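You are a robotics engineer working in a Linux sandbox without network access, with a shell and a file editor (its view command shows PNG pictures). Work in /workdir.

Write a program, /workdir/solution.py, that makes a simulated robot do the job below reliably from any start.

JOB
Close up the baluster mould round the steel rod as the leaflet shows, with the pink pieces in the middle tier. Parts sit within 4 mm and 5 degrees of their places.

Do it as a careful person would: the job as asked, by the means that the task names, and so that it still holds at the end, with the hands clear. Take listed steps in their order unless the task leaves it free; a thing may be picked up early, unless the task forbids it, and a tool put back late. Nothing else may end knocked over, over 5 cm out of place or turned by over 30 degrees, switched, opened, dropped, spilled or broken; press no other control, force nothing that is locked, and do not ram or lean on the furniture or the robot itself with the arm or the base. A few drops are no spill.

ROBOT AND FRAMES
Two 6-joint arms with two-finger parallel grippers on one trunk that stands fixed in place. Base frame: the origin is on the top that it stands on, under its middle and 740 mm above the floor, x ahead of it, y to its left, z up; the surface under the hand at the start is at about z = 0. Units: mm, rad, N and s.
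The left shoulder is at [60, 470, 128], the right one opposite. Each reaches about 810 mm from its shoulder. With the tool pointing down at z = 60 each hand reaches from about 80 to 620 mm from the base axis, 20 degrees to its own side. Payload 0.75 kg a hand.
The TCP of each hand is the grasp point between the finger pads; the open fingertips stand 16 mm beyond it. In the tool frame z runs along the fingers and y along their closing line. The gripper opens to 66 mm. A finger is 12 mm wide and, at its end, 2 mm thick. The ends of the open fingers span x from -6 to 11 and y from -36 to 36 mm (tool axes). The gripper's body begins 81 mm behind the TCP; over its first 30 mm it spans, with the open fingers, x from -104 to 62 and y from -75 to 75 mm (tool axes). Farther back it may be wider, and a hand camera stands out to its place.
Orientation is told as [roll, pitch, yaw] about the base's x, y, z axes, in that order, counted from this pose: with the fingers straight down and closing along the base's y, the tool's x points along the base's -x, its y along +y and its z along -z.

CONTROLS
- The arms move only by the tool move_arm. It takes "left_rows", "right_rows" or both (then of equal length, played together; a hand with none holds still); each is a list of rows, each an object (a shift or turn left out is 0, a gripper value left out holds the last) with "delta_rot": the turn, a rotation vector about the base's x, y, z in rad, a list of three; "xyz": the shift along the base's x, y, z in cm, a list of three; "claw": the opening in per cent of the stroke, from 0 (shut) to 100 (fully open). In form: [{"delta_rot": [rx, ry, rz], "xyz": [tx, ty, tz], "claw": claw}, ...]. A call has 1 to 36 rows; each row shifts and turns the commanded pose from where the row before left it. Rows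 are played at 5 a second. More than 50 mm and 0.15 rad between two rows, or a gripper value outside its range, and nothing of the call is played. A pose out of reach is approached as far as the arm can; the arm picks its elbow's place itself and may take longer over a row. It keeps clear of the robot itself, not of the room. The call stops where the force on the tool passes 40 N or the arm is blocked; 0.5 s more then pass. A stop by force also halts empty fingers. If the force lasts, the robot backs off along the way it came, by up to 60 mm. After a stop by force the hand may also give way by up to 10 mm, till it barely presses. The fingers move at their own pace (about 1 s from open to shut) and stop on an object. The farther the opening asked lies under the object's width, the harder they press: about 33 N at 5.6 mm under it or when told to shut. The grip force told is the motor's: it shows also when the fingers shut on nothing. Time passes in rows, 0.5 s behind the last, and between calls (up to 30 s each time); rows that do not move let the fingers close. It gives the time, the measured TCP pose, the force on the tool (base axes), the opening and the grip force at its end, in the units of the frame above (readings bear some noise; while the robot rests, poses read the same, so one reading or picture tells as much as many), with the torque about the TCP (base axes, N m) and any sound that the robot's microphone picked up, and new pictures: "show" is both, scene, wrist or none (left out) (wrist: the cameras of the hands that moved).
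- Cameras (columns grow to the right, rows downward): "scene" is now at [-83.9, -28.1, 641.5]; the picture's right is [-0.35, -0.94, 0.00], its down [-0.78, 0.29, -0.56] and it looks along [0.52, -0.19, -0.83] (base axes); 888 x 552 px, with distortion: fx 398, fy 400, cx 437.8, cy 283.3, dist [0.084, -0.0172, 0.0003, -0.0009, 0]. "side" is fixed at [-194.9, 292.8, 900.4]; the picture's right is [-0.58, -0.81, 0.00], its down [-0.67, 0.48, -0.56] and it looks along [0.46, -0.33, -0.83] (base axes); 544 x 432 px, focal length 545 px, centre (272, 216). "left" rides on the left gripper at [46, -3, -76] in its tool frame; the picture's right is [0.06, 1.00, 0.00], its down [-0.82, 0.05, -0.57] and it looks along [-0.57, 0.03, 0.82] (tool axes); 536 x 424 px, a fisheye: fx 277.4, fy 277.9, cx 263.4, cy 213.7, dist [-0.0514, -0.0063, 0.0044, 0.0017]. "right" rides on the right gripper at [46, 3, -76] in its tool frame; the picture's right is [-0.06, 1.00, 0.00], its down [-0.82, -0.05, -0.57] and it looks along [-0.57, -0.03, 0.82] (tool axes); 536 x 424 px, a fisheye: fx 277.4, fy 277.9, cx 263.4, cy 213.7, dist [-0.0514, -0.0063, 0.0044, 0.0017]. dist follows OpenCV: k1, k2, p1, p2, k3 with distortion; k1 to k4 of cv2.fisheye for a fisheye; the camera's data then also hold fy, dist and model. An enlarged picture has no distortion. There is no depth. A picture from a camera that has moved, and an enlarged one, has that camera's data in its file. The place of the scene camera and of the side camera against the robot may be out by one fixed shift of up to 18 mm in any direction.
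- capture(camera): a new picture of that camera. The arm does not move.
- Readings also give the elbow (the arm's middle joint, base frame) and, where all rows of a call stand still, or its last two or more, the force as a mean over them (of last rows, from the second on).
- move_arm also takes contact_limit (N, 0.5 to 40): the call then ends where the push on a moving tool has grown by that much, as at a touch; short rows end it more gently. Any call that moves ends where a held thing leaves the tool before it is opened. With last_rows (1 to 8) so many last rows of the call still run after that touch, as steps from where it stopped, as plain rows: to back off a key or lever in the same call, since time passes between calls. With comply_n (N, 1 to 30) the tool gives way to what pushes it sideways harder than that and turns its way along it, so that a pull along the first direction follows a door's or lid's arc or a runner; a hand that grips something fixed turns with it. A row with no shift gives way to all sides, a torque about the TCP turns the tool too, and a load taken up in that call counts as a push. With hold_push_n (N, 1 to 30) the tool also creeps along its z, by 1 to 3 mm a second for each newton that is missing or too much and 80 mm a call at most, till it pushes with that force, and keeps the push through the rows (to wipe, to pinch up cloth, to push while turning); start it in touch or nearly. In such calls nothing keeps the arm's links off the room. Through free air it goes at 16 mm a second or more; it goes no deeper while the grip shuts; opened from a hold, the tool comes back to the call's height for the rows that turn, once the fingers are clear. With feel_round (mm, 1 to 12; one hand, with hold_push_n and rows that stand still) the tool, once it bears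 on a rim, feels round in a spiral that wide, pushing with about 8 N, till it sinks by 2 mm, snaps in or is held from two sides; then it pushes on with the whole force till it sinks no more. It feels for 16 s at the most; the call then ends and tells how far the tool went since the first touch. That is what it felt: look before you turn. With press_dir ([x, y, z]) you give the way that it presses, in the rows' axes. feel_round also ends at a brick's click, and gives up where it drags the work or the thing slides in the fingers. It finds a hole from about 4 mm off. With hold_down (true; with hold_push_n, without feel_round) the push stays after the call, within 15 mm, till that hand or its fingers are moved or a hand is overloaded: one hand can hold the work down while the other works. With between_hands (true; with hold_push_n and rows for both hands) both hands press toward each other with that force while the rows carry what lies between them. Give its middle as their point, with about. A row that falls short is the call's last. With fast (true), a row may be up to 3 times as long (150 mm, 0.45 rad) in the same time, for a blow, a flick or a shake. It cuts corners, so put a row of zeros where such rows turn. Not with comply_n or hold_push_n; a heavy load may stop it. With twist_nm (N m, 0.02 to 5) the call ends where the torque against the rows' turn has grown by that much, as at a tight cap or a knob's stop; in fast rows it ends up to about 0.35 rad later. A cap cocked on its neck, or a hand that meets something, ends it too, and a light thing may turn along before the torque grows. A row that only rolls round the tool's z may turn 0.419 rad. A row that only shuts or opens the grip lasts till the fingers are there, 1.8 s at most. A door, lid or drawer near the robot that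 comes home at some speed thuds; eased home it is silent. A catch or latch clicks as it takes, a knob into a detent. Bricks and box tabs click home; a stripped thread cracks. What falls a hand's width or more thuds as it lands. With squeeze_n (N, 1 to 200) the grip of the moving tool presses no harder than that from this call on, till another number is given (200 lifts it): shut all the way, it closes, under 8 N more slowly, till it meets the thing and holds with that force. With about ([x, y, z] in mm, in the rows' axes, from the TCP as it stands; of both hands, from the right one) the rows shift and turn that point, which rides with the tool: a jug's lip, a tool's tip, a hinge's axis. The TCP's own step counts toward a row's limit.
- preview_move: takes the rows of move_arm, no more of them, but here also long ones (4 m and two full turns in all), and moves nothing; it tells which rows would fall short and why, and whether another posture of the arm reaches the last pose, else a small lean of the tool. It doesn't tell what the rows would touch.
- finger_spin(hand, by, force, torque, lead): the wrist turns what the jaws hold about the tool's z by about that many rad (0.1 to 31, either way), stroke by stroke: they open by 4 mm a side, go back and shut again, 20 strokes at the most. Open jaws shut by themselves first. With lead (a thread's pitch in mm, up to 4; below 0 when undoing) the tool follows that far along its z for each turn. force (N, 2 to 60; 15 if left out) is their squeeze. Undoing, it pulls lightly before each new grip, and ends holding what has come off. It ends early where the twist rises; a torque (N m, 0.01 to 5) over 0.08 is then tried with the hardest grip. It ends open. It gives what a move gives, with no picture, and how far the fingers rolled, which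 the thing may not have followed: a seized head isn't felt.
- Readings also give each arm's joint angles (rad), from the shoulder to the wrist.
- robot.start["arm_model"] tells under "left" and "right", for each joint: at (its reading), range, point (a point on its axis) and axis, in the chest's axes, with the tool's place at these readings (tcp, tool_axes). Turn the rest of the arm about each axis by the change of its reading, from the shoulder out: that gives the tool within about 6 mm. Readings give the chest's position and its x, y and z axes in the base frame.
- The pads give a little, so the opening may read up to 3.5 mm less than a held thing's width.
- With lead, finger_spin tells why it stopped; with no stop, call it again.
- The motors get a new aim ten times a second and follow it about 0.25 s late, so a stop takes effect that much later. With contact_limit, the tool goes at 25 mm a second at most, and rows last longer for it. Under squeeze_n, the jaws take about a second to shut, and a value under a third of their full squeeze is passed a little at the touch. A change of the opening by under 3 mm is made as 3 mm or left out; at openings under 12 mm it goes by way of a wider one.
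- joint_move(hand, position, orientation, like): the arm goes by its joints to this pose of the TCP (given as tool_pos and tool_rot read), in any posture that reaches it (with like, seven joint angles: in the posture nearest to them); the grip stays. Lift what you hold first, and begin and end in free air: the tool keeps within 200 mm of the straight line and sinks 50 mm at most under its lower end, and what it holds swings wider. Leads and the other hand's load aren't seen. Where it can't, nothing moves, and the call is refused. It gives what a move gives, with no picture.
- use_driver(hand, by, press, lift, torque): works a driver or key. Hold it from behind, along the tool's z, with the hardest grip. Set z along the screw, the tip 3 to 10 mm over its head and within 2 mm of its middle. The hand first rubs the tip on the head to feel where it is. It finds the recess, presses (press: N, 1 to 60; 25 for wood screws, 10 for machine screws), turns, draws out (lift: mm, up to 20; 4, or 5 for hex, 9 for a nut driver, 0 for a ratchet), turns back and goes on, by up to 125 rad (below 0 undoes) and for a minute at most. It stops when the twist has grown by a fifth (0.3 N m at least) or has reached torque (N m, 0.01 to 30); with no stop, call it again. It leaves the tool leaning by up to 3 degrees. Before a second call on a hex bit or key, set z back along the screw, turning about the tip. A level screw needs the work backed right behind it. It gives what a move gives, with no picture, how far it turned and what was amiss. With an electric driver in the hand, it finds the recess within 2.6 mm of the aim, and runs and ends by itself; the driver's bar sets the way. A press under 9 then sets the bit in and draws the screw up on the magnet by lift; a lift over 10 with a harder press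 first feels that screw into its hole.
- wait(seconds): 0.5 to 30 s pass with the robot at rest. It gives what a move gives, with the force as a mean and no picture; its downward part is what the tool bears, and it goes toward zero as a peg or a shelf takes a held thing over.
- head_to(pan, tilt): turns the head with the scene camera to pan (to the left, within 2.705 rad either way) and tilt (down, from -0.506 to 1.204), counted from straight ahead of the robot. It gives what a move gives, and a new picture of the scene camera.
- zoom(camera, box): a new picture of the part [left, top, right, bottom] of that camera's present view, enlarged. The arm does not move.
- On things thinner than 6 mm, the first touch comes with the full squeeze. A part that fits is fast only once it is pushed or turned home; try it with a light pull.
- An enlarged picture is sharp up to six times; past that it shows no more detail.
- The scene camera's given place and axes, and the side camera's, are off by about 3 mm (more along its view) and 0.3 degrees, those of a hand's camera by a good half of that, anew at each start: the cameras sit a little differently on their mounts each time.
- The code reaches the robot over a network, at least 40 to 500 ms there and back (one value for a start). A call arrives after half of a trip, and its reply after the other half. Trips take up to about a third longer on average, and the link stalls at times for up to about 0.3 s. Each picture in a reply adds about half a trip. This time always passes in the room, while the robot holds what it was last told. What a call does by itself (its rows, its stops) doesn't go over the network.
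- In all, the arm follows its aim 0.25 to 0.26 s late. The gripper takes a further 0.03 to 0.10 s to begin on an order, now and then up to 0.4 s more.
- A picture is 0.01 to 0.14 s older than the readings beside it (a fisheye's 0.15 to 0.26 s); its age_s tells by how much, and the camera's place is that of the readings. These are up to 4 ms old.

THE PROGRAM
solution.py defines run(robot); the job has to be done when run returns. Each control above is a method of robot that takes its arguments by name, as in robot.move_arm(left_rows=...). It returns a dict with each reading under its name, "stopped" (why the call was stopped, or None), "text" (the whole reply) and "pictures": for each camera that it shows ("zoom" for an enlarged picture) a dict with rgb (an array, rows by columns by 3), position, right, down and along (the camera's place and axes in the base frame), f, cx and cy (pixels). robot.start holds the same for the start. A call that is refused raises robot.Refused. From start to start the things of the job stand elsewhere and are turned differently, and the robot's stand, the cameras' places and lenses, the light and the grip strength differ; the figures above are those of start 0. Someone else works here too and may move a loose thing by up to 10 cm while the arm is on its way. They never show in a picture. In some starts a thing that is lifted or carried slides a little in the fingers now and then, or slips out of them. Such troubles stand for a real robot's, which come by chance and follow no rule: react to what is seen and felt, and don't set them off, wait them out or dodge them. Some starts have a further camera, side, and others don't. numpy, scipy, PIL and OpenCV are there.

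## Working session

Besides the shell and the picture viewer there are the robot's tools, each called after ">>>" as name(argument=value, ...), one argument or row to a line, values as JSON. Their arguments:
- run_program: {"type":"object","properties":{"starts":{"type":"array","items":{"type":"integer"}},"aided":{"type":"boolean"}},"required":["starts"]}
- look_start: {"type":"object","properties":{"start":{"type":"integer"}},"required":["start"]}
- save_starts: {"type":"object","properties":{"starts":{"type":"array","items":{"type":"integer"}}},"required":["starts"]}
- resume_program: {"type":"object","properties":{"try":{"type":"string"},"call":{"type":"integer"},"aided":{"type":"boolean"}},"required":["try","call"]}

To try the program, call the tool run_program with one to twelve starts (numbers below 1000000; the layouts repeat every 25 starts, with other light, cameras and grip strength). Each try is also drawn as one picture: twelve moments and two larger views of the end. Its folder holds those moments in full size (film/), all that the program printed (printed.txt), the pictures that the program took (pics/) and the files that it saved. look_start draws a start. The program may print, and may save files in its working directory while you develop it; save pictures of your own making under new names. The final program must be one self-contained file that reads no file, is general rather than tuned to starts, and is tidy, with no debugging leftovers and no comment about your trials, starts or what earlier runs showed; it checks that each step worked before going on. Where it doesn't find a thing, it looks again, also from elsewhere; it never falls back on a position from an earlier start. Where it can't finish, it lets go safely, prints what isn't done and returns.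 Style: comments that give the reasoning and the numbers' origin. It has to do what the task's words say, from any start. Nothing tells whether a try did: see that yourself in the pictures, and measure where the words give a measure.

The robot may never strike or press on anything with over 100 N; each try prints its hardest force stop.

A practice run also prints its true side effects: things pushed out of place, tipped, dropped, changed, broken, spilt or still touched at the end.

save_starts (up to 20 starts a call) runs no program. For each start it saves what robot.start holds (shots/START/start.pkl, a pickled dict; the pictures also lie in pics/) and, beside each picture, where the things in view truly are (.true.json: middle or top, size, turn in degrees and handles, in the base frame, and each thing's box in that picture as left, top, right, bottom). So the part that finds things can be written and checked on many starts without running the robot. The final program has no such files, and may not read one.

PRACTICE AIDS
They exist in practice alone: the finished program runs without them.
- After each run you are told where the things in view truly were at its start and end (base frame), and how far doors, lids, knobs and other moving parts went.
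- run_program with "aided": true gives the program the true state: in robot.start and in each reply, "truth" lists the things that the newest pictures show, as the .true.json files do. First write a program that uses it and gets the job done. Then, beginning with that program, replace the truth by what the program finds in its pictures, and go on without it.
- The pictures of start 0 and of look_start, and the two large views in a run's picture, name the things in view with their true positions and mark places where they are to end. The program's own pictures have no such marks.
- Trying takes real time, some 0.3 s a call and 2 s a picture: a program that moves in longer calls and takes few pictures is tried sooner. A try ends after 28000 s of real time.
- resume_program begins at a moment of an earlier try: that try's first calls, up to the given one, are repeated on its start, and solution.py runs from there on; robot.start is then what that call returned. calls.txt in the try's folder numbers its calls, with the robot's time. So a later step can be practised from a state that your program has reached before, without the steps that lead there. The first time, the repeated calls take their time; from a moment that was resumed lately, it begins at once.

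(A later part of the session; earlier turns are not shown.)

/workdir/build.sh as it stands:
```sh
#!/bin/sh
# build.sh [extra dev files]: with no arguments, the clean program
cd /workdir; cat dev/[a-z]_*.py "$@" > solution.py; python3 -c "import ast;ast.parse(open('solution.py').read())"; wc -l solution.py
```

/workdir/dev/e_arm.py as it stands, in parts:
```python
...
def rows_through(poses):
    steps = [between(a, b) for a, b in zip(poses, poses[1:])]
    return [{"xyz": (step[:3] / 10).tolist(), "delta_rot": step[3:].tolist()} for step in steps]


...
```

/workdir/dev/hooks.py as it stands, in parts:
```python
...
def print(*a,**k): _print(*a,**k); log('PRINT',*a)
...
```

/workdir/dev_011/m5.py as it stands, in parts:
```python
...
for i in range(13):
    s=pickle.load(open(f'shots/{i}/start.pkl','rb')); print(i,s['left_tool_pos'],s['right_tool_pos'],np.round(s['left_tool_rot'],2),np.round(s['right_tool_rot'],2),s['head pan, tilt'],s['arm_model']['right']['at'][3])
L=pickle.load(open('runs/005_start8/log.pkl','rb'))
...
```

>>> run_program(
  starts=[0,3,7,25],
)

```text
start 0: the program ran to its end; ended at 1024 s after 509 calls; force stops 0; side effects: none; picture: runs/014_start0/film.png
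truly, at the start (base frame, mm): steel rod middle [453.0, 178.0, 101.0], turned -101.0 degrees; white mould piece middle [126.0, -15.0, 25.0], turned -124.0 degrees; white mould piece middle [362.0, 252.0, 25.0], turned 79.0 degrees; blue frame middle [97.0, -261.0, 8.0], turned -132.0 degrees; pink mould piece middle [173.0, 273.0, 25.0], turned -91.0 degrees; pink mould piece middle [339.0, 100.0, 25.0], turned 127.0 degrees; blue frame middle [214.0, -545.0, 8.0], turned -95.0 degrees; white mould piece middle [227.0, 89.0, 25.0], turned -92.0 degrees; white mould piece middle [267.0, 248.0, 25.0], turned 95.0 degrees; green top plate middle [391.0, -278.0, 10.0], turned 15.0 degrees; pouring spout middle [346.0, -411.0, 19.0], turned 145.0 degrees; rod holder middle [453.0, 178.0, 18.0], turned -101.0 degrees; leaflet middle [615.0, -53.0, 133.0], turned -88.0 degrees
truly, at the end (base frame, mm): steel rod middle [270.0, -100.0, 105.0], turned -120.0 degrees; white mould piece middle [293.0, -99.0, 55.0], turned -90.0 degrees; white mould piece middle [249.0, -99.0, 55.0], turned 90.0 degrees; blue frame middle [271.0, -100.0, 130.0], turned 91.0 degrees; pink mould piece middle [294.0, -99.0, 105.0], turned -89.0 degrees; pink mould piece middle [250.0, -100.0, 105.0], turned 90.0 degrees; blue frame middle [271.0, -99.0, 80.0], turned -90.0 degrees; white mould piece middle [294.0, -101.0, 155.0], turned 90.0 degrees; white mould piece middle [250.0, -101.0, 155.0], turned 90.0 degrees; green top plate middle [271.0, -101.0, 182.0], turned 90.0 degrees; pouring spout middle [270.0, -102.0, 201.0], turned 145.0 degrees; rod holder middle [450.0, 178.0, 18.0], turned -101.0 degrees; drying plaster roundel middle [630.0, 450.0, 13.0], turned -90.0 degrees
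setback: it left the fingers
the mould is closed
left 0 calls 509 real 1867 cpu 155

start 3: the program ran to its end; ended at 830 s after 469 calls; force stops 0; side effects: none; picture: runs/014_start3/film.png
truly, at the start (base frame, mm): steel rod middle [508.0, 132.0, 101.0], turned -99.0 degrees; white mould piece middle [107.0, -35.0, 25.0], turned -117.0 degrees; white mould piece middle [404.0, 202.0, 25.0], turned 60.0 degrees; blue frame middle [128.0, -229.0, 8.0], turned -121.0 degrees; pink mould piece middle [113.0, 227.0, 25.0], turned -108.0 degrees; pink mould piece middle [352.0, 63.0, 25.0], turned 78.0 degrees; blue frame middle [371.0, -465.0, 8.0], turned -66.0 degrees; white mould piece middle [190.0, 89.0, 25.0], turned -105.0 degrees; white mould piece middle [309.0, 245.0, 25.0], turned 83.0 degrees; green top plate middle [459.0, -196.0, 10.0], turned -103.0 degrees; pouring spout middle [612.0, -468.0, 19.0], turned -38.0 degrees; rod holder middle [508.0, 132.0, 18.0], turned -99.0 degrees; leaflet middle [664.0, -128.0, 133.0], turned -87.0 degrees
truly, at the end (base frame, mm): steel rod middle [317.0, -99.0, 105.0], turned -119.0 degrees; white mould piece middle [343.0, -99.0, 55.0], turned -90.0 degrees; white mould piece middle [299.0, -100.0, 55.0], turned 90.0 degrees; blue frame middle [320.0, -99.0, 130.0], turned -89.0 degrees; pink mould piece middle [298.0, -100.0, 105.0], turned 91.0 degrees; pink mould piece middle [342.0, -99.0, 105.0], turned -89.0 degrees; blue frame middle [320.0, -99.0, 80.0], turned -89.0 degrees; white mould piece middle [342.0, -98.0, 155.0], turned -89.0 degrees; white mould piece middle [298.0, -99.0, 155.0], turned 91.0 degrees; green top plate middle [319.0, -99.0, 182.0], turned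 -89.0 degrees; pouring spout middle [318.0, -100.0, 201.0], turned 49.0 degrees
the mould is closed
left 0 calls 469 real 1626 cpu 148

start 7: the program ran to its end; ended at 1038 s after 515 calls; force stops 0; side effects: none; picture: runs/014_start7/film.png
truly, at the start (base frame, mm): steel rod middle [515.0, 188.0, 101.0], turned -113.0 degrees; white mould piece middle [186.0, 6.0, 25.0], turned -97.0 degrees; white mould piece middle [419.0, 203.0, 25.0], turned 95.0 degrees; blue frame middle [93.0, -231.0, 8.0], turned -70.0 degrees; pink mould piece middle [113.0, 232.0, 25.0], turned -77.0 degrees; pink mould piece middle [391.0, 74.0, 25.0], turned 97.0 degrees; blue frame middle [257.0, -457.0, 8.0], turned 121.0 degrees; white mould piece middle [307.0, 94.0, 25.0], turned -66.0 degrees; white mould piece middle [310.0, 242.0, 25.0], turned 91.0 degrees; green top plate middle [550.0, -457.0, 10.0], turned 179.0 degrees; pouring spout middle [397.0, -595.0, 19.0], turned 123.0 degrees; rod holder middle [515.0, 188.0, 18.0], turned -113.0 degrees; leaflet middle [623.0, -91.0, 133.0], turned -95.0 degrees
truly, at the end (base frame, mm): steel rod middle [320.0, -100.0, 105.0], turned -120.0 degrees; white mould piece middle [342.0, -100.0, 55.0], turned -89.0 degrees; white mould piece middle [298.0, -101.0, 55.0], turned 91.0 degrees; blue frame middle [319.0, -101.0, 130.0], turned -89.0 degrees; pink mould piece middle [342.0, -100.0, 105.0], turned -89.0 degrees; pink mould piece middle [298.0, -101.0, 105.0], turned 90.0 degrees; blue frame middle [320.0, -101.0, 80.0], turned 91.0 degrees; white mould piece middle [341.0, -101.0, 155.0], turned -89.0 degrees; white mould piece middle [297.0, -101.0, 155.0], turned 91.0 degrees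; green top plate middle [319.0, -100.0, 182.0], turned -89.0 degrees; pouring spout middle [319.0, -100.0, 201.0], turned 153.0 degrees; rod holder middle [515.0, 188.0, 18.0], turned -113.0 degrees
setback: it doesn't lie in its seat
setback: it doesn't lie in its seat
the mould is closed
left 0 calls 515 real 1924 cpu 131

start 25: the program ran to its end; ended at 858 s after 458 calls; force stops 0; side effects: none; picture: runs/014_start25/film.png
truly, at the start (base frame, mm): steel rod middle [453.0, 177.0, 101.0], turned -101.0 degrees; white mould piece middle [126.0, -16.0, 25.0], turned -124.0 degrees; white mould piece middle [362.0, 252.0, 25.0], turned 79.0 degrees; blue frame middle [97.0, -261.0, 8.0], turned -132.0 degrees; pink mould piece middle [173.0, 273.0, 25.0], turned -91.0 degrees; pink mould piece middle [339.0, 100.0, 25.0], turned 127.0 degrees; blue frame middle [213.0, -545.0, 8.0], turned -95.0 degrees; white mould piece middle [227.0, 89.0, 25.0], turned -92.0 degrees; white mould piece middle [268.0, 248.0, 25.0], turned 95.0 degrees; green top plate middle [391.0, -278.0, 10.0], turned 15.0 degrees; pouring spout middle [346.0, -411.0, 19.0], turned 145.0 degrees; rod holder middle [453.0, 177.0, 18.0], turned -101.0 degrees; leaflet middle [615.0, -54.0, 133.0], turned -88.0 degrees
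truly, at the end (base frame, mm): steel rod middle [270.0, -100.0, 105.0], turned -119.0 degrees; white mould piece middle [292.0, -100.0, 55.0], turned -90.0 degrees; white mould piece middle [249.0, -101.0, 55.0], turned 90.0 degrees; blue frame middle [271.0, -99.0, 130.0], turned 92.0 degrees; pink mould piece middle [293.0, -99.0, 105.0], turned -89.0 degrees; pink mould piece middle [249.0, -100.0, 105.0], turned 91.0 degrees; blue frame middle [270.0, -100.0, 80.0], turned -89.0 degrees; white mould piece middle [292.0, -99.0, 155.0], turned -89.0 degrees; white mould piece middle [248.0, -100.0, 155.0], turned 91.0 degrees; green top plate middle [271.0, -100.0, 182.0], turned 91.0 degrees; pouring spout middle [271.0, -100.0, 201.0], turned 145.0 degrees; rod holder middle [451.0, 177.0, 18.0], turned -101.0 degrees; drying plaster roundel middle [630.0, 450.0, 13.0], turned -90.0 degrees
the mould is closed
left 0 calls 458 real 1626 cpu 137
```

```bash
cd /workdir && grep -n -B7 -A12 "PRINT setback" runs/014_start0/log.txt | cut -c1-260; echo ======; grep -n -B6 -A5 "PRINT setback" runs/014_start7/log.txt | cut -c1-260; grep -h "REHEARSE\|SOUND" runs/014_*/log.txt
```

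```text
191-[334 t650]   see x11 1.9s m0.75 72/236 82/399 74/369 0/0 dh [ 2.   0.1 -0.1  0.4 -0.3  0.5] off[ 4.4 15.8 27.   0.4 -0.4  0.5] moved[-0.1 -0.  -0. ]
192-[336 t656]   move 2 [1.3 0.4]
193-[338 t657]   see x1 0.1s m0.77 81/192 82/383 71/222 0/0 dh [ 1.3  0.3 -0.2  0.4 -0.1  0.4] off[ 0.1  0.5 -0.5  0.6  0.   0.1] moved[0. 0. 0.]
194-[339 t660]   grip 43.5
195-[340 t662]   move 1 [2.1 0.4]
196-[342 t664]   see x1 0.1s m0.80 78/187 86/378 dh [-2.6 -0.9  1.  -0.5  0.4 -0.5] in[-0.7  0.8 -1.  -0.   0.6 -0.4]
197-[342 t664] PLACE far half of tier 3
198:[343 t669] PRINT setback: it left the fingers
199-[344 t672]   move 1 [7.9 1.4]
200-[345 t678]   travel left miss [ 0.4 -0.9 -1. ] q [0.0, -0.13, 1.56, -0.01, 1.74, 0.0]
201-[352 t678] TRACE white half lost [257.1 -98.5 130. ] r[  0.    0.  -90.2]
202-[354 t678] STOCK leaflet [506.3 -23.8  -0. ] -90 | rod holder [440.5 179.1   0.4] 79 | white half [276.9 251.6   0.6] 95 | top plate [ 378.1 -276.3   -0.2] 15 | spout [ 332.3 -408.9   -0.3] -0 | white half [ 69.7 211.7   0.4] 155 | base [257.1 -98.5   0. ]
203-[355 t678]   choose 5.0s
204-[355 t678] PICK white half left lean28u cost1.0 [ 69.7 211.7   0.4] r[ -0.1  -0.  155.2] entry (0, 48, 38)
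205-[357 t698]   travel left miss [0.5 1.1 1.2] q [-1.16, 0.42, 1.57, -0.21, 1.57, -0.6]
206-[359 t699]   see x11 2.1s m0.79 76/284 92/425 54/36 0/0 dh [-10.7  -2.6  -2.2   1.6  -2.   -0.6] off[ 20.2 -14.2  64.3   1.1  -1.8  -0.8] moved[ 1.7 -2.5  0.1]
207-[360 t704]   move 1 [1.8 0.1]
208-[362 t705]   see x1 0.2s m0.82 83/240 92/425 34/10 0/0 dh [ 2.6 -1.8 -0.6  0.3  0.7  0.3] off[14.4 -8.4 27.9  0.4  0.7  0.3] moved[ 0. -0. -0.]
209-[365 t711]   move 3 [1.1 0.3]
210-[367 t712]   see x1 0.1s m0.82 87/198 92/410 8/7 0/0 dh [ 0.3 -0.2 -0.2  0.1 -0.1  0.5] off[-0.   0.4 -0.9  0.3  0.1  0.4] moved[-0. -0.  0.]
======
136-[249 t484]   wrig 2.0 aim [-0.  0.  5.] got [-0.2 -0.3 -0.2] [-0.3  0.7 -0.3] F [ 1.  1. -5.]
137-[250 t489]   wrig 1.2 aim [-0.6 -0.3 -2.5] got [-2.4 -1.7  0.1] [ 0.1 -0.   0.1] F [ 1. -0. -3.]
138-[252 t490]   see x1 0.2s m0.88 90/192 90/337 92/170 87/352 80/24 dh [-0.1  0.3  0.2  0.   0.1  0.2] in[ 0.5  0.4 -2.   0.3 -0.5  0.8] OFF[-3.3  0.3  1.1][0.7 0.4 0.2] n[ 0.2 -1.2]
139-[254 t494]   grip 52.4
140-[255 t497]   move 1 [3.9 0.5]
141-[257 t498]   see x11 2.4s m0.82 75/249 90/369 82/264 89/58 dh [-0.  -0.8 -0.4 -0.3 -0.4 -0.5] REST[-3.6  0.2  0.7][0.2 0.2 0.2]
142:[257 t498] PRINT setback: it doesn't lie in its seat
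143-[258 t507]   travel right miss [-1.2  0.   3.2] q [0.0, -0.16, 1.57, -0.0, 1.72, 0.0]
144-[268 t507] TRACE pink half stack [328.5 -97.1  80.4] r[ -0.2   0.2 -89.9]
145-[269 t507] STOCK leaflet [552.1 -82.3  -0. ] -95 | rod holder [527.1 191.6   0.3] 66 | white half [343.7 246.6   1.6] 91 | white half [298.   89.    1.1] -66 | pink half [423.6  80.    1. ] 97 | frame [ 101.8 -226.5    0.7] 110 | top plate [ 557.8 -453.9  
146-[270 t507]   choose 1.9s
147-[270 t507] PICK pink half left lean28u cost0.9 [423.6  80.    1. ] r[-0.  -0.3 96.6] entry (0, 48, 38)
--
221-[390 t760]   wrig 2.0 aim [0.1 0.5 1.9] got [-0.4  0.7  1.4] [ 0.1 -0.2 -0. ] F [-4.  4. -6.]
222-[391 t765]   wrig 1.2 aim [ 0.4  0.7 -2.5] got [-1.6 -0.9  1.2] [-0.3  0.1  0. ] F [-10.  15.  -8.]
223-[393 t766]   see x1 0.2s m0.85 86/236 91/266 88/181 86/327 68/20 85/22 dh [ 0.   0.1 -0.2  0.   0.1 -0.1] in[-0.1 -1.  -1.5  0.8 -5.   0.7] OFF[-3.1  0.4  1. ][ 0.5  0.3 -0.3] n[ 1.2 -0.7]
224-[395 t770]   grip 52.6
225-[396 t773]   move 1 [6.4 0.4]
226-[398 t774]   see x11 2.5s m0.80 78/286 90/367 87/262 69/80 67/72 dh [ 0.1 -0.3  0.2  0.1 -0.3  0.1] REST[-3.8  0.1  0.7][ 0.2  0.2 -0.4]
227:[398 t774] PRINT setback: it doesn't lie in its seat
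228-[399 t784]   travel left miss [0.  0.3 5.6] q [-0.0, -0.16, 1.56, 0.0, 1.72, -0.01]
229-[406 t784] TRACE white half stack [327.5 -98.5 130.3] r[ -0.2   0.2 -90.1]
230-[407 t784] STOCK leaflet [552.1 -82.3  -0. ] -95 | rod holder [527.1 191.6   0.3] 66 | white half [343.7 246.6   1.6] 91 | top plate [ 557.8 -453.9   -0.8] -1 | spout [ 403.4 -590.    -0.6] -0 | base [330.  -96.7   0. ] -90 | rod [329.9 -96.7  10.2] 60 | w
231-[408 t784]   choose 0.7s
232-[408 t784] PICK white half left lean28u cost1.0 [343.7 246.6   1.6] r[ 0.2 -0.4 91.3] entry (0, 48, 38)
[281 t485]   REHEARSE failed right 2.1
```

View /workdir/runs/014_start0/film.png

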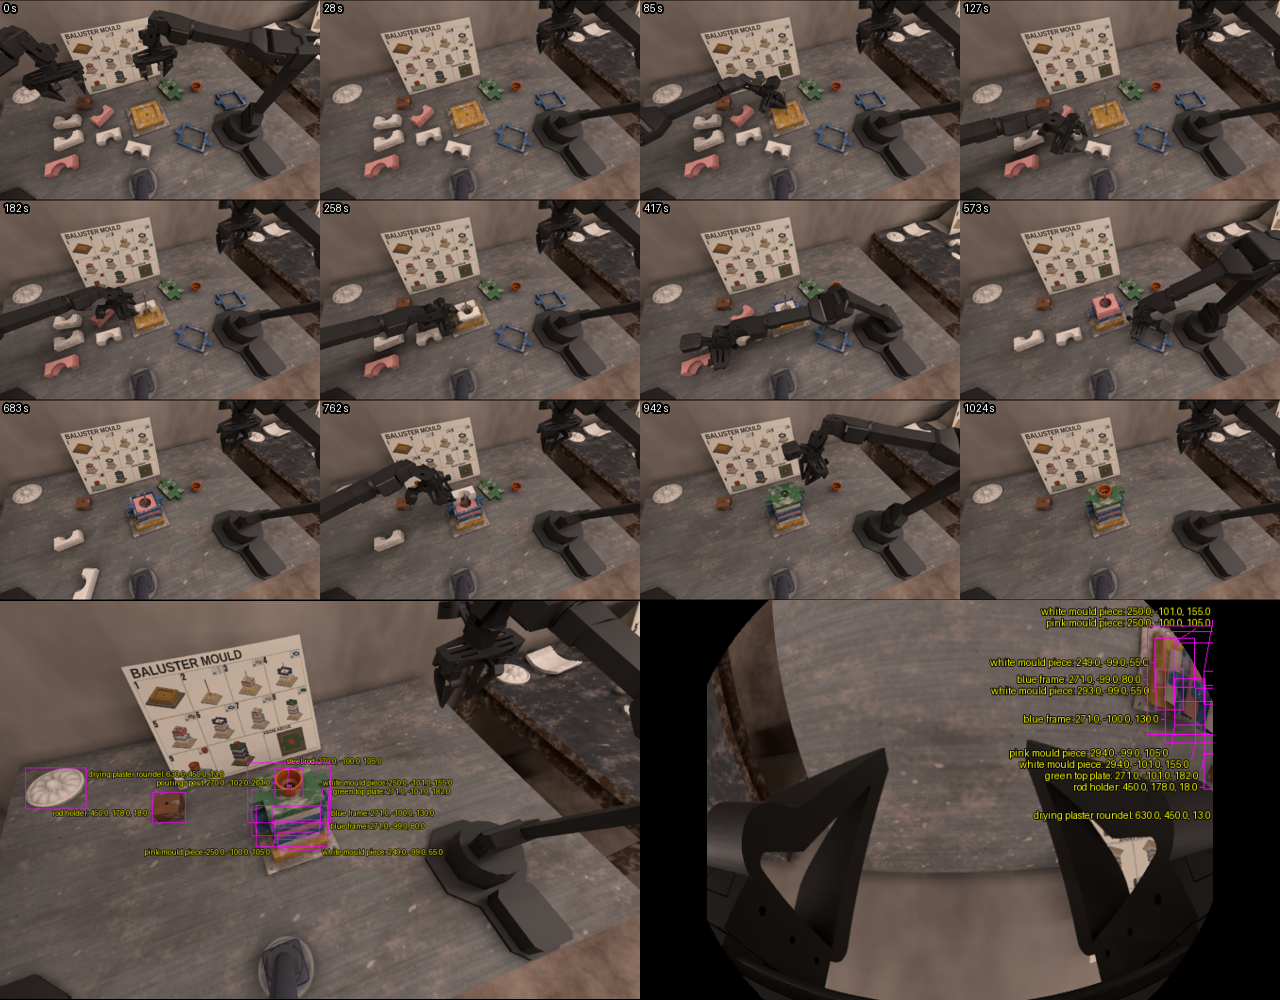

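```bash
cd /workdir && sed -n 184,190p runs/014_start0/log.txt | cut -c1-220; cat > /tmp/a.py <<'EOF'
exec(open('/workdir/dev/idlib.txt').read())
R={r[0]:r for r in recs('/workdir/runs/014_start0/rec.pkl')}
for k in (340,341,343,344):
    _,n,a,rep,_=R[k]; print(k,rep['text'][:700].replace('\n',' | ') if k==343 else (rep['left_tool_pos'],rep['left_opening'],rep['left_finger_force']))
p=np.array(R[341][3]['left_tool_pos'],float)
for row in R[343][2]['left_rows']:
    p+=np.array(row['xyz'])*10; print(np.round(p),np.round(row['delta_rot'],2),end='; ')
EOF
./build.sh >/dev/null; python3 /tmp/a.py; ls runs/014_start0/film; grep -n "^34[0-9]" runs/014_start0/calls.txt | cut -c1-150
```

```text
[322 t626] PLACED upper frame [2.7 2.  0.2] [-0.   0.1  0.6]
[327 t626]   choose 2.7s
[328 t637]   travel right miss [-3.  -0.3  1.5] q [-0.0, -0.16, 1.57, 0.0, 1.72, -0.0]
[328 t637] PICK white half left lean28u cost1.0 [192.2  91.4   0.6] r[ -0.1   0.1 -92. ] entry (0, 48, 38)
[329 t643]   travel left miss [-2.2 -1.1 -2.3] q [-0.93, 0.03, 2.05, -0.34, 0.71, -2.18]
[331 t644]   see x11 1.9s m0.77 74/283 82/399 78/386 0/0 dh [ 2.3 -7.   4.  -0.6 -2.1  2.8] off[ 1.4 26.8 68.1 -0.6 -1.5  3. ] moved[ 0.  0. -0.]
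[332 t649]   move 1 [2.2 0.2]
340 ([225.0, 140.0, 81.6], 43.5, 32.8)
341 ([225.1, 139.9, 81.7], 43.5, 33.1)
343 time_s: 669.0 | left_tool_pos: [172.9, 212.4, 218.3] | left_tool_rot: [-0.04, 0.426, 1.4] | left_ft_force: [-0.3, 1.5, -0.6] | left_torque: [0.08, 0.06, -0.03] | left_opening: 0.0 | left_finger_force: 25.5 | left_joint angles: [0.972, -0.487, 0.0, 2.128, 0.284, 1.173, 2.314] | left_elbow: [11.1, 543.1, 421.0] | right_tool_pos: [308.2, -470.4, 277.2] | right_tool_rot: [-0.002, -0.003, 0.002] | right_ft_force: [0.8, -0.2, 1.7] | right_torque: [0.04, 0.1, 0.06] | right_opening: 29.9 | right_finger_force: 0.1 | right_joint angles: [0.0, -0.356, 0.0, 1.77, -0.002, 1.724, -0.003] | right_elbow: [10.9, -470.1, 430.1] | left joints allow a turn about the tool's z of: [5.236, -0.698] | chest position: [0.0, 0.1, 128.1] | chest axes: [[1.
344 ([174.2, 234.1, 265.6], 0.0, 25.6)
[217. 146. 112.] [-0.01 -0.   -0.01]; [209. 156. 135.] [-0.  0. -0.]; [200. 168. 158.] [-0.  0. -0.]; [190. 182. 179.] [ 0.  0. -0.]; [181. 198. 198.] [ 0. -0.  0.]; [170. 215. 216.] [ 0. -0.  0.]; [160. 234. 233.] [ 0.01 -0.    0.01]; [160. 234. 233.] [ 0. -0.  0.]; [178. 206. 240.] [0.03 0.02 0.  ]; [194. 181. 254.] [-0. -0.  0.]; [211. 156. 265.] [-0. -0.  0.]; [228. 131. 273.] [-0. -0.  0.]; [244. 106. 277.] [-0. -0.  0.]; [260.  82. 279.] [-0. -0.  0.]; [275.  58. 278.] [-0. -0.  0.]; [290.  35. 274.] [-0. -0.  0.]; [304.  13. 267.] [-0. -0.  0.]; [316.  -7. 257.] [-0. -0.  0.]; [328. -26. 245.] [-0. -0.  0.]; [339. -43. 230.] [-0. -0.  0.]; [339. -43. 230.] [-0.  0. -0.]; [337. -40. 233.] [-0.02 -0.01 -0.  ]; [337. -40. 219.] [ 0. -0.  0.]; [337. -40. 219.] [ 0.  0. -0.]; [337. -40. 219.] [ 0. -0.  0.]; [337. -40. 219.] [ 0. -0.  0.]; [338. -41. 213.] [0.01 0.   0.  ]; 00_0s.png
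01_28s.png
02_85s.png
03_127s.png
04_182s.png
05_258s.png
06_417s.png
07_573s.png
08_683s.png
09_762s.png
10_942s.png
11_1024s.png
340:340 662.4 s move_arm
341:341 663.5 s move_arm
342:342 664.0 s zoom
343:343 669.0 s move_arm
344:344 671.6 s move_arm
345:345 677.7 s move_arm
346:346 678.1 s zoom
347:347 678.6 s zoom
348:348 679.2 s zoom
349:349 679.8 s zoom
```

```bash
cd /workdir && for s in 3 25; do grep -B7 "PLACED rod" runs/014_start$s/log.txt | cut -c1-200; done; cat dev/tools.py dev/layouts.py mont.sh; ls runs/014_start0 | grep -v "^o0\|^cp" ; cp -r dev dev_014
```

```text
[49 t64]   see x1 0.1s m0.82 85/162 79/213 87/294 dh [ 1.3  0.8  0.1 -0.4  0.5 -0.1] in[ 2.2 -1.1 -1.6  0.1  0.5 -0.7] OFF[ 0.4  0.3 25.5][-0.1  0.2  0. ]
[50 t70]   wrig 1.5 aim [ 0.  0. 18.] got [-0.6  1.6 14.1] [ 0.1 -0.1 -0.1] F [ 1. -2. -1.]
[51 t74]   wrig 0.9 aim [ 0.3 -0.8 -2.5] got [0.5 0.4 1.1] [-0.2  0.1  0.2] F [-4.  6.  2.]
[53 t75]   see x1 0.1s m0.83 81/131 83/182 90/341 dh [ 0.  -0.3  0.  -0.3  0.1  0.2] in[ 1.7 -1.5 -1.6 -0.   0.2 -0.5] OFF[-0.   0.   1.3][-0.5  0.4  0.2]
[55 t78]   grip 15.6
[56 t81]   move 1 [3.1 0.3]
[58 t82]   see x1 0.1s m0.83 82/184 78/195 90/430 dh [ 0.4 -0.1 -0.3 -0.2  0.3 -0.1] REST[-0.3  0.3 -1. ][-0.5  1.8  0. ]
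[58 t82] PLACED rod [-0.3  0.3 -1. ] [-0.5  1.8  0. ]
[63 t101]   wrig 0.9 aim [ 0.8 -0.3 -2.5] got [-1.  -1.1  1.9] [-0.2  0.1  0.1] F [-2.  3.  1.]
[65 t102]   see x1 0.1s m0.84 81/133 85/174 91/335 dh [ 1.2 -0.4 -0.3  0.2  0.   0.1] in[-0.2 -1.7 -1.7  0.5  1.4  0.5] OFF[-0.2  0.3  0.4][1.3 0.5 0.1]
[66 t104]   move 1 [1.6 0.4]
[68 t105]   see x1 0.1s m0.86 84/133 86/172 91/336 dh [0.6 0.2 0.1 0.1 0.1 0. ] in[-0.2 -1.6 -1.6  0.6  2.1  0.5] OFF[ 0.1  0.2 -0.2][ 0.5 -0.1  0.1]
[70 t108]   grip 15.6
[71 t111]   move 1 [1.6 0.2]
[73 t112]   see x1 0.1s m0.89 89/184 90/195 92/405 dh [-0.   0.1 -0.3 -0.3 -0.  -0.2] REST[ 0.2  0.3 -0.4][ 0.  -0.1 -0. ]
[73 t112] PLACED rod [ 0.2  0.3 -0.4] [ 0.  -0.1 -0. ]
import sys,json,glob,time
from PIL import Image
for f in sorted(glob.glob('/workdir/dev/[a-z]_*.py')): exec(compile(open(f).read(),f,'exec'))
np.set_printoptions(precision=2,suppress=True,linewidth=200)
def load(path):
    c=json.load(open(path+'.json')); c={k:(np.array(v) if isinstance(v,list) else v) for k,v in c.items()}
    c['rgb']=np.array(Image.open(path+'.png').convert('RGB')); return c
def draw(view,items,others=(),k=1,gamma=1.0):
    im=(255*(view.rgb/255.)**gamma).astype(np.uint8)
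    im=cv2.resize(im,None,fx=k,fy=k,interpolation=cv2.INTER_CUBIC)
    for shape,T in items:
        e=Edges(view,shape,T,[o for o in list(others)+list(items) if o[1] is not T],apply(T,shape.middle))
        if not len(e.pixels): continue
        off,st=e.peaks(4); ok=(st*np.exp(-.5*off**2)).max(1)>0.4
        for p,o in zip(e.pixels,ok): cv2.circle(im,tuple(np.round(((p+.5)*k-.5)*16).astype(int)),16,(0,255,0) if o else (255,0,0),-1,cv2.LINE_AA,4)
    return im
def sheet(ims,path,cols=2,scale=1):
    h=max(i.shape[0] for i in ims); w=max(i.shape[1] for i in ims); rows=(len(ims)+cols-1)//cols
    o=np.zeros((h*rows,w*cols,3),np.uint8)
    for k,i in enumerate(ims): o[h*(k//cols):h*(k//cols)+i.shape[0],w*(k%cols):w*(k%cols)+i.shape[1]]=i
    if scale!=1: o=cv2.resize(o,None,fx=scale,fy=scale,interpolation=cv2.INTER_AREA)
    Image.fromarray(o).save(path)
def ps(T): return f"{T[:3,3]} rot{np.degrees(Rotation.from_matrix(T[:3,:3]).as_euler('ZYX')[::-1])}"
import pickle
BASEXY={0:(270,-100),1:(320,-100),2:(320,-100),3:(320,-100),4:(320,0),5:(320,0),6:(320,-100),7:(320,-100),8:(320,50),9:(320,-100),10:(270,-50),11:(320,0),12:(320,50)}
class FakeRobot:
    def __init__(s,n): s.start=pickle.load(open(f'/workdir/shots/{n}/start.pkl','rb'))
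def layout(n):
    parts=[]
    for x in json.load(open(f'/workdir/shots/{n}/pics/000_scene.true.json'))['things']:
        S={'white':WHITE,'pink':PINK,'blue':FRAME,'green':PLATE,'pouring':SPOUT,'steel':ROD,'rod':HOLDER,'leaflet':LEAFLET}.get(x['name'].split()[0])
        if S is None: continue
        T=flat(*x['centre'][:2],x['foot_top_z'][0],np.radians(x['yaw']))
        if S in(WHITE,PINK): T=T@pose((0,-22,0))
        if S is LEAFLET: T=T@pose((0,-96,0),rot([-.47,0,0]))
        parts.append(Part(x['name'],S,T))
    parts.append(Part('base',BASE,flat(*BASEXY[n],0,-np.pi/2)))
    return parts
#!/bin/bash
# mont.sh run n1 n2 ... : stack overlays
d=$1; shift
python3 - "$d" "$@" <<'P'
import sys,glob
from PIL import Image, ImageDraw
d=glob.glob('/workdir/runs/'+sys.argv[1]+'*')[0]
ims=[]
for n in sys.argv[2:]:
    im=Image.open(f'{d}/o{int(n):04d}.jpg'); ImageDraw.Draw(im).text((5,5),n,fill=(255,255,0)); ims.append(im)
cols=1 if len(ims)<=2 else 2; w=max(i.width for i in ims); h=max(i.height for i in ims)
o=Image.new('RGB',(w*cols,h*((len(ims)+cols-1)//cols)))
for k,i in enumerate(ims): o.paste(i,(w*(k%cols),h*(k//cols)))
if cols==2: o=o.resize((o.width*2//3,o.height*2//3),Image.LANCZOS)
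o.save('/workdir/v/t.jpg',quality=90)
P
calls.txt
film
film.png
log.txt
pics
printed.txt
rec.pkl
solution.py
```

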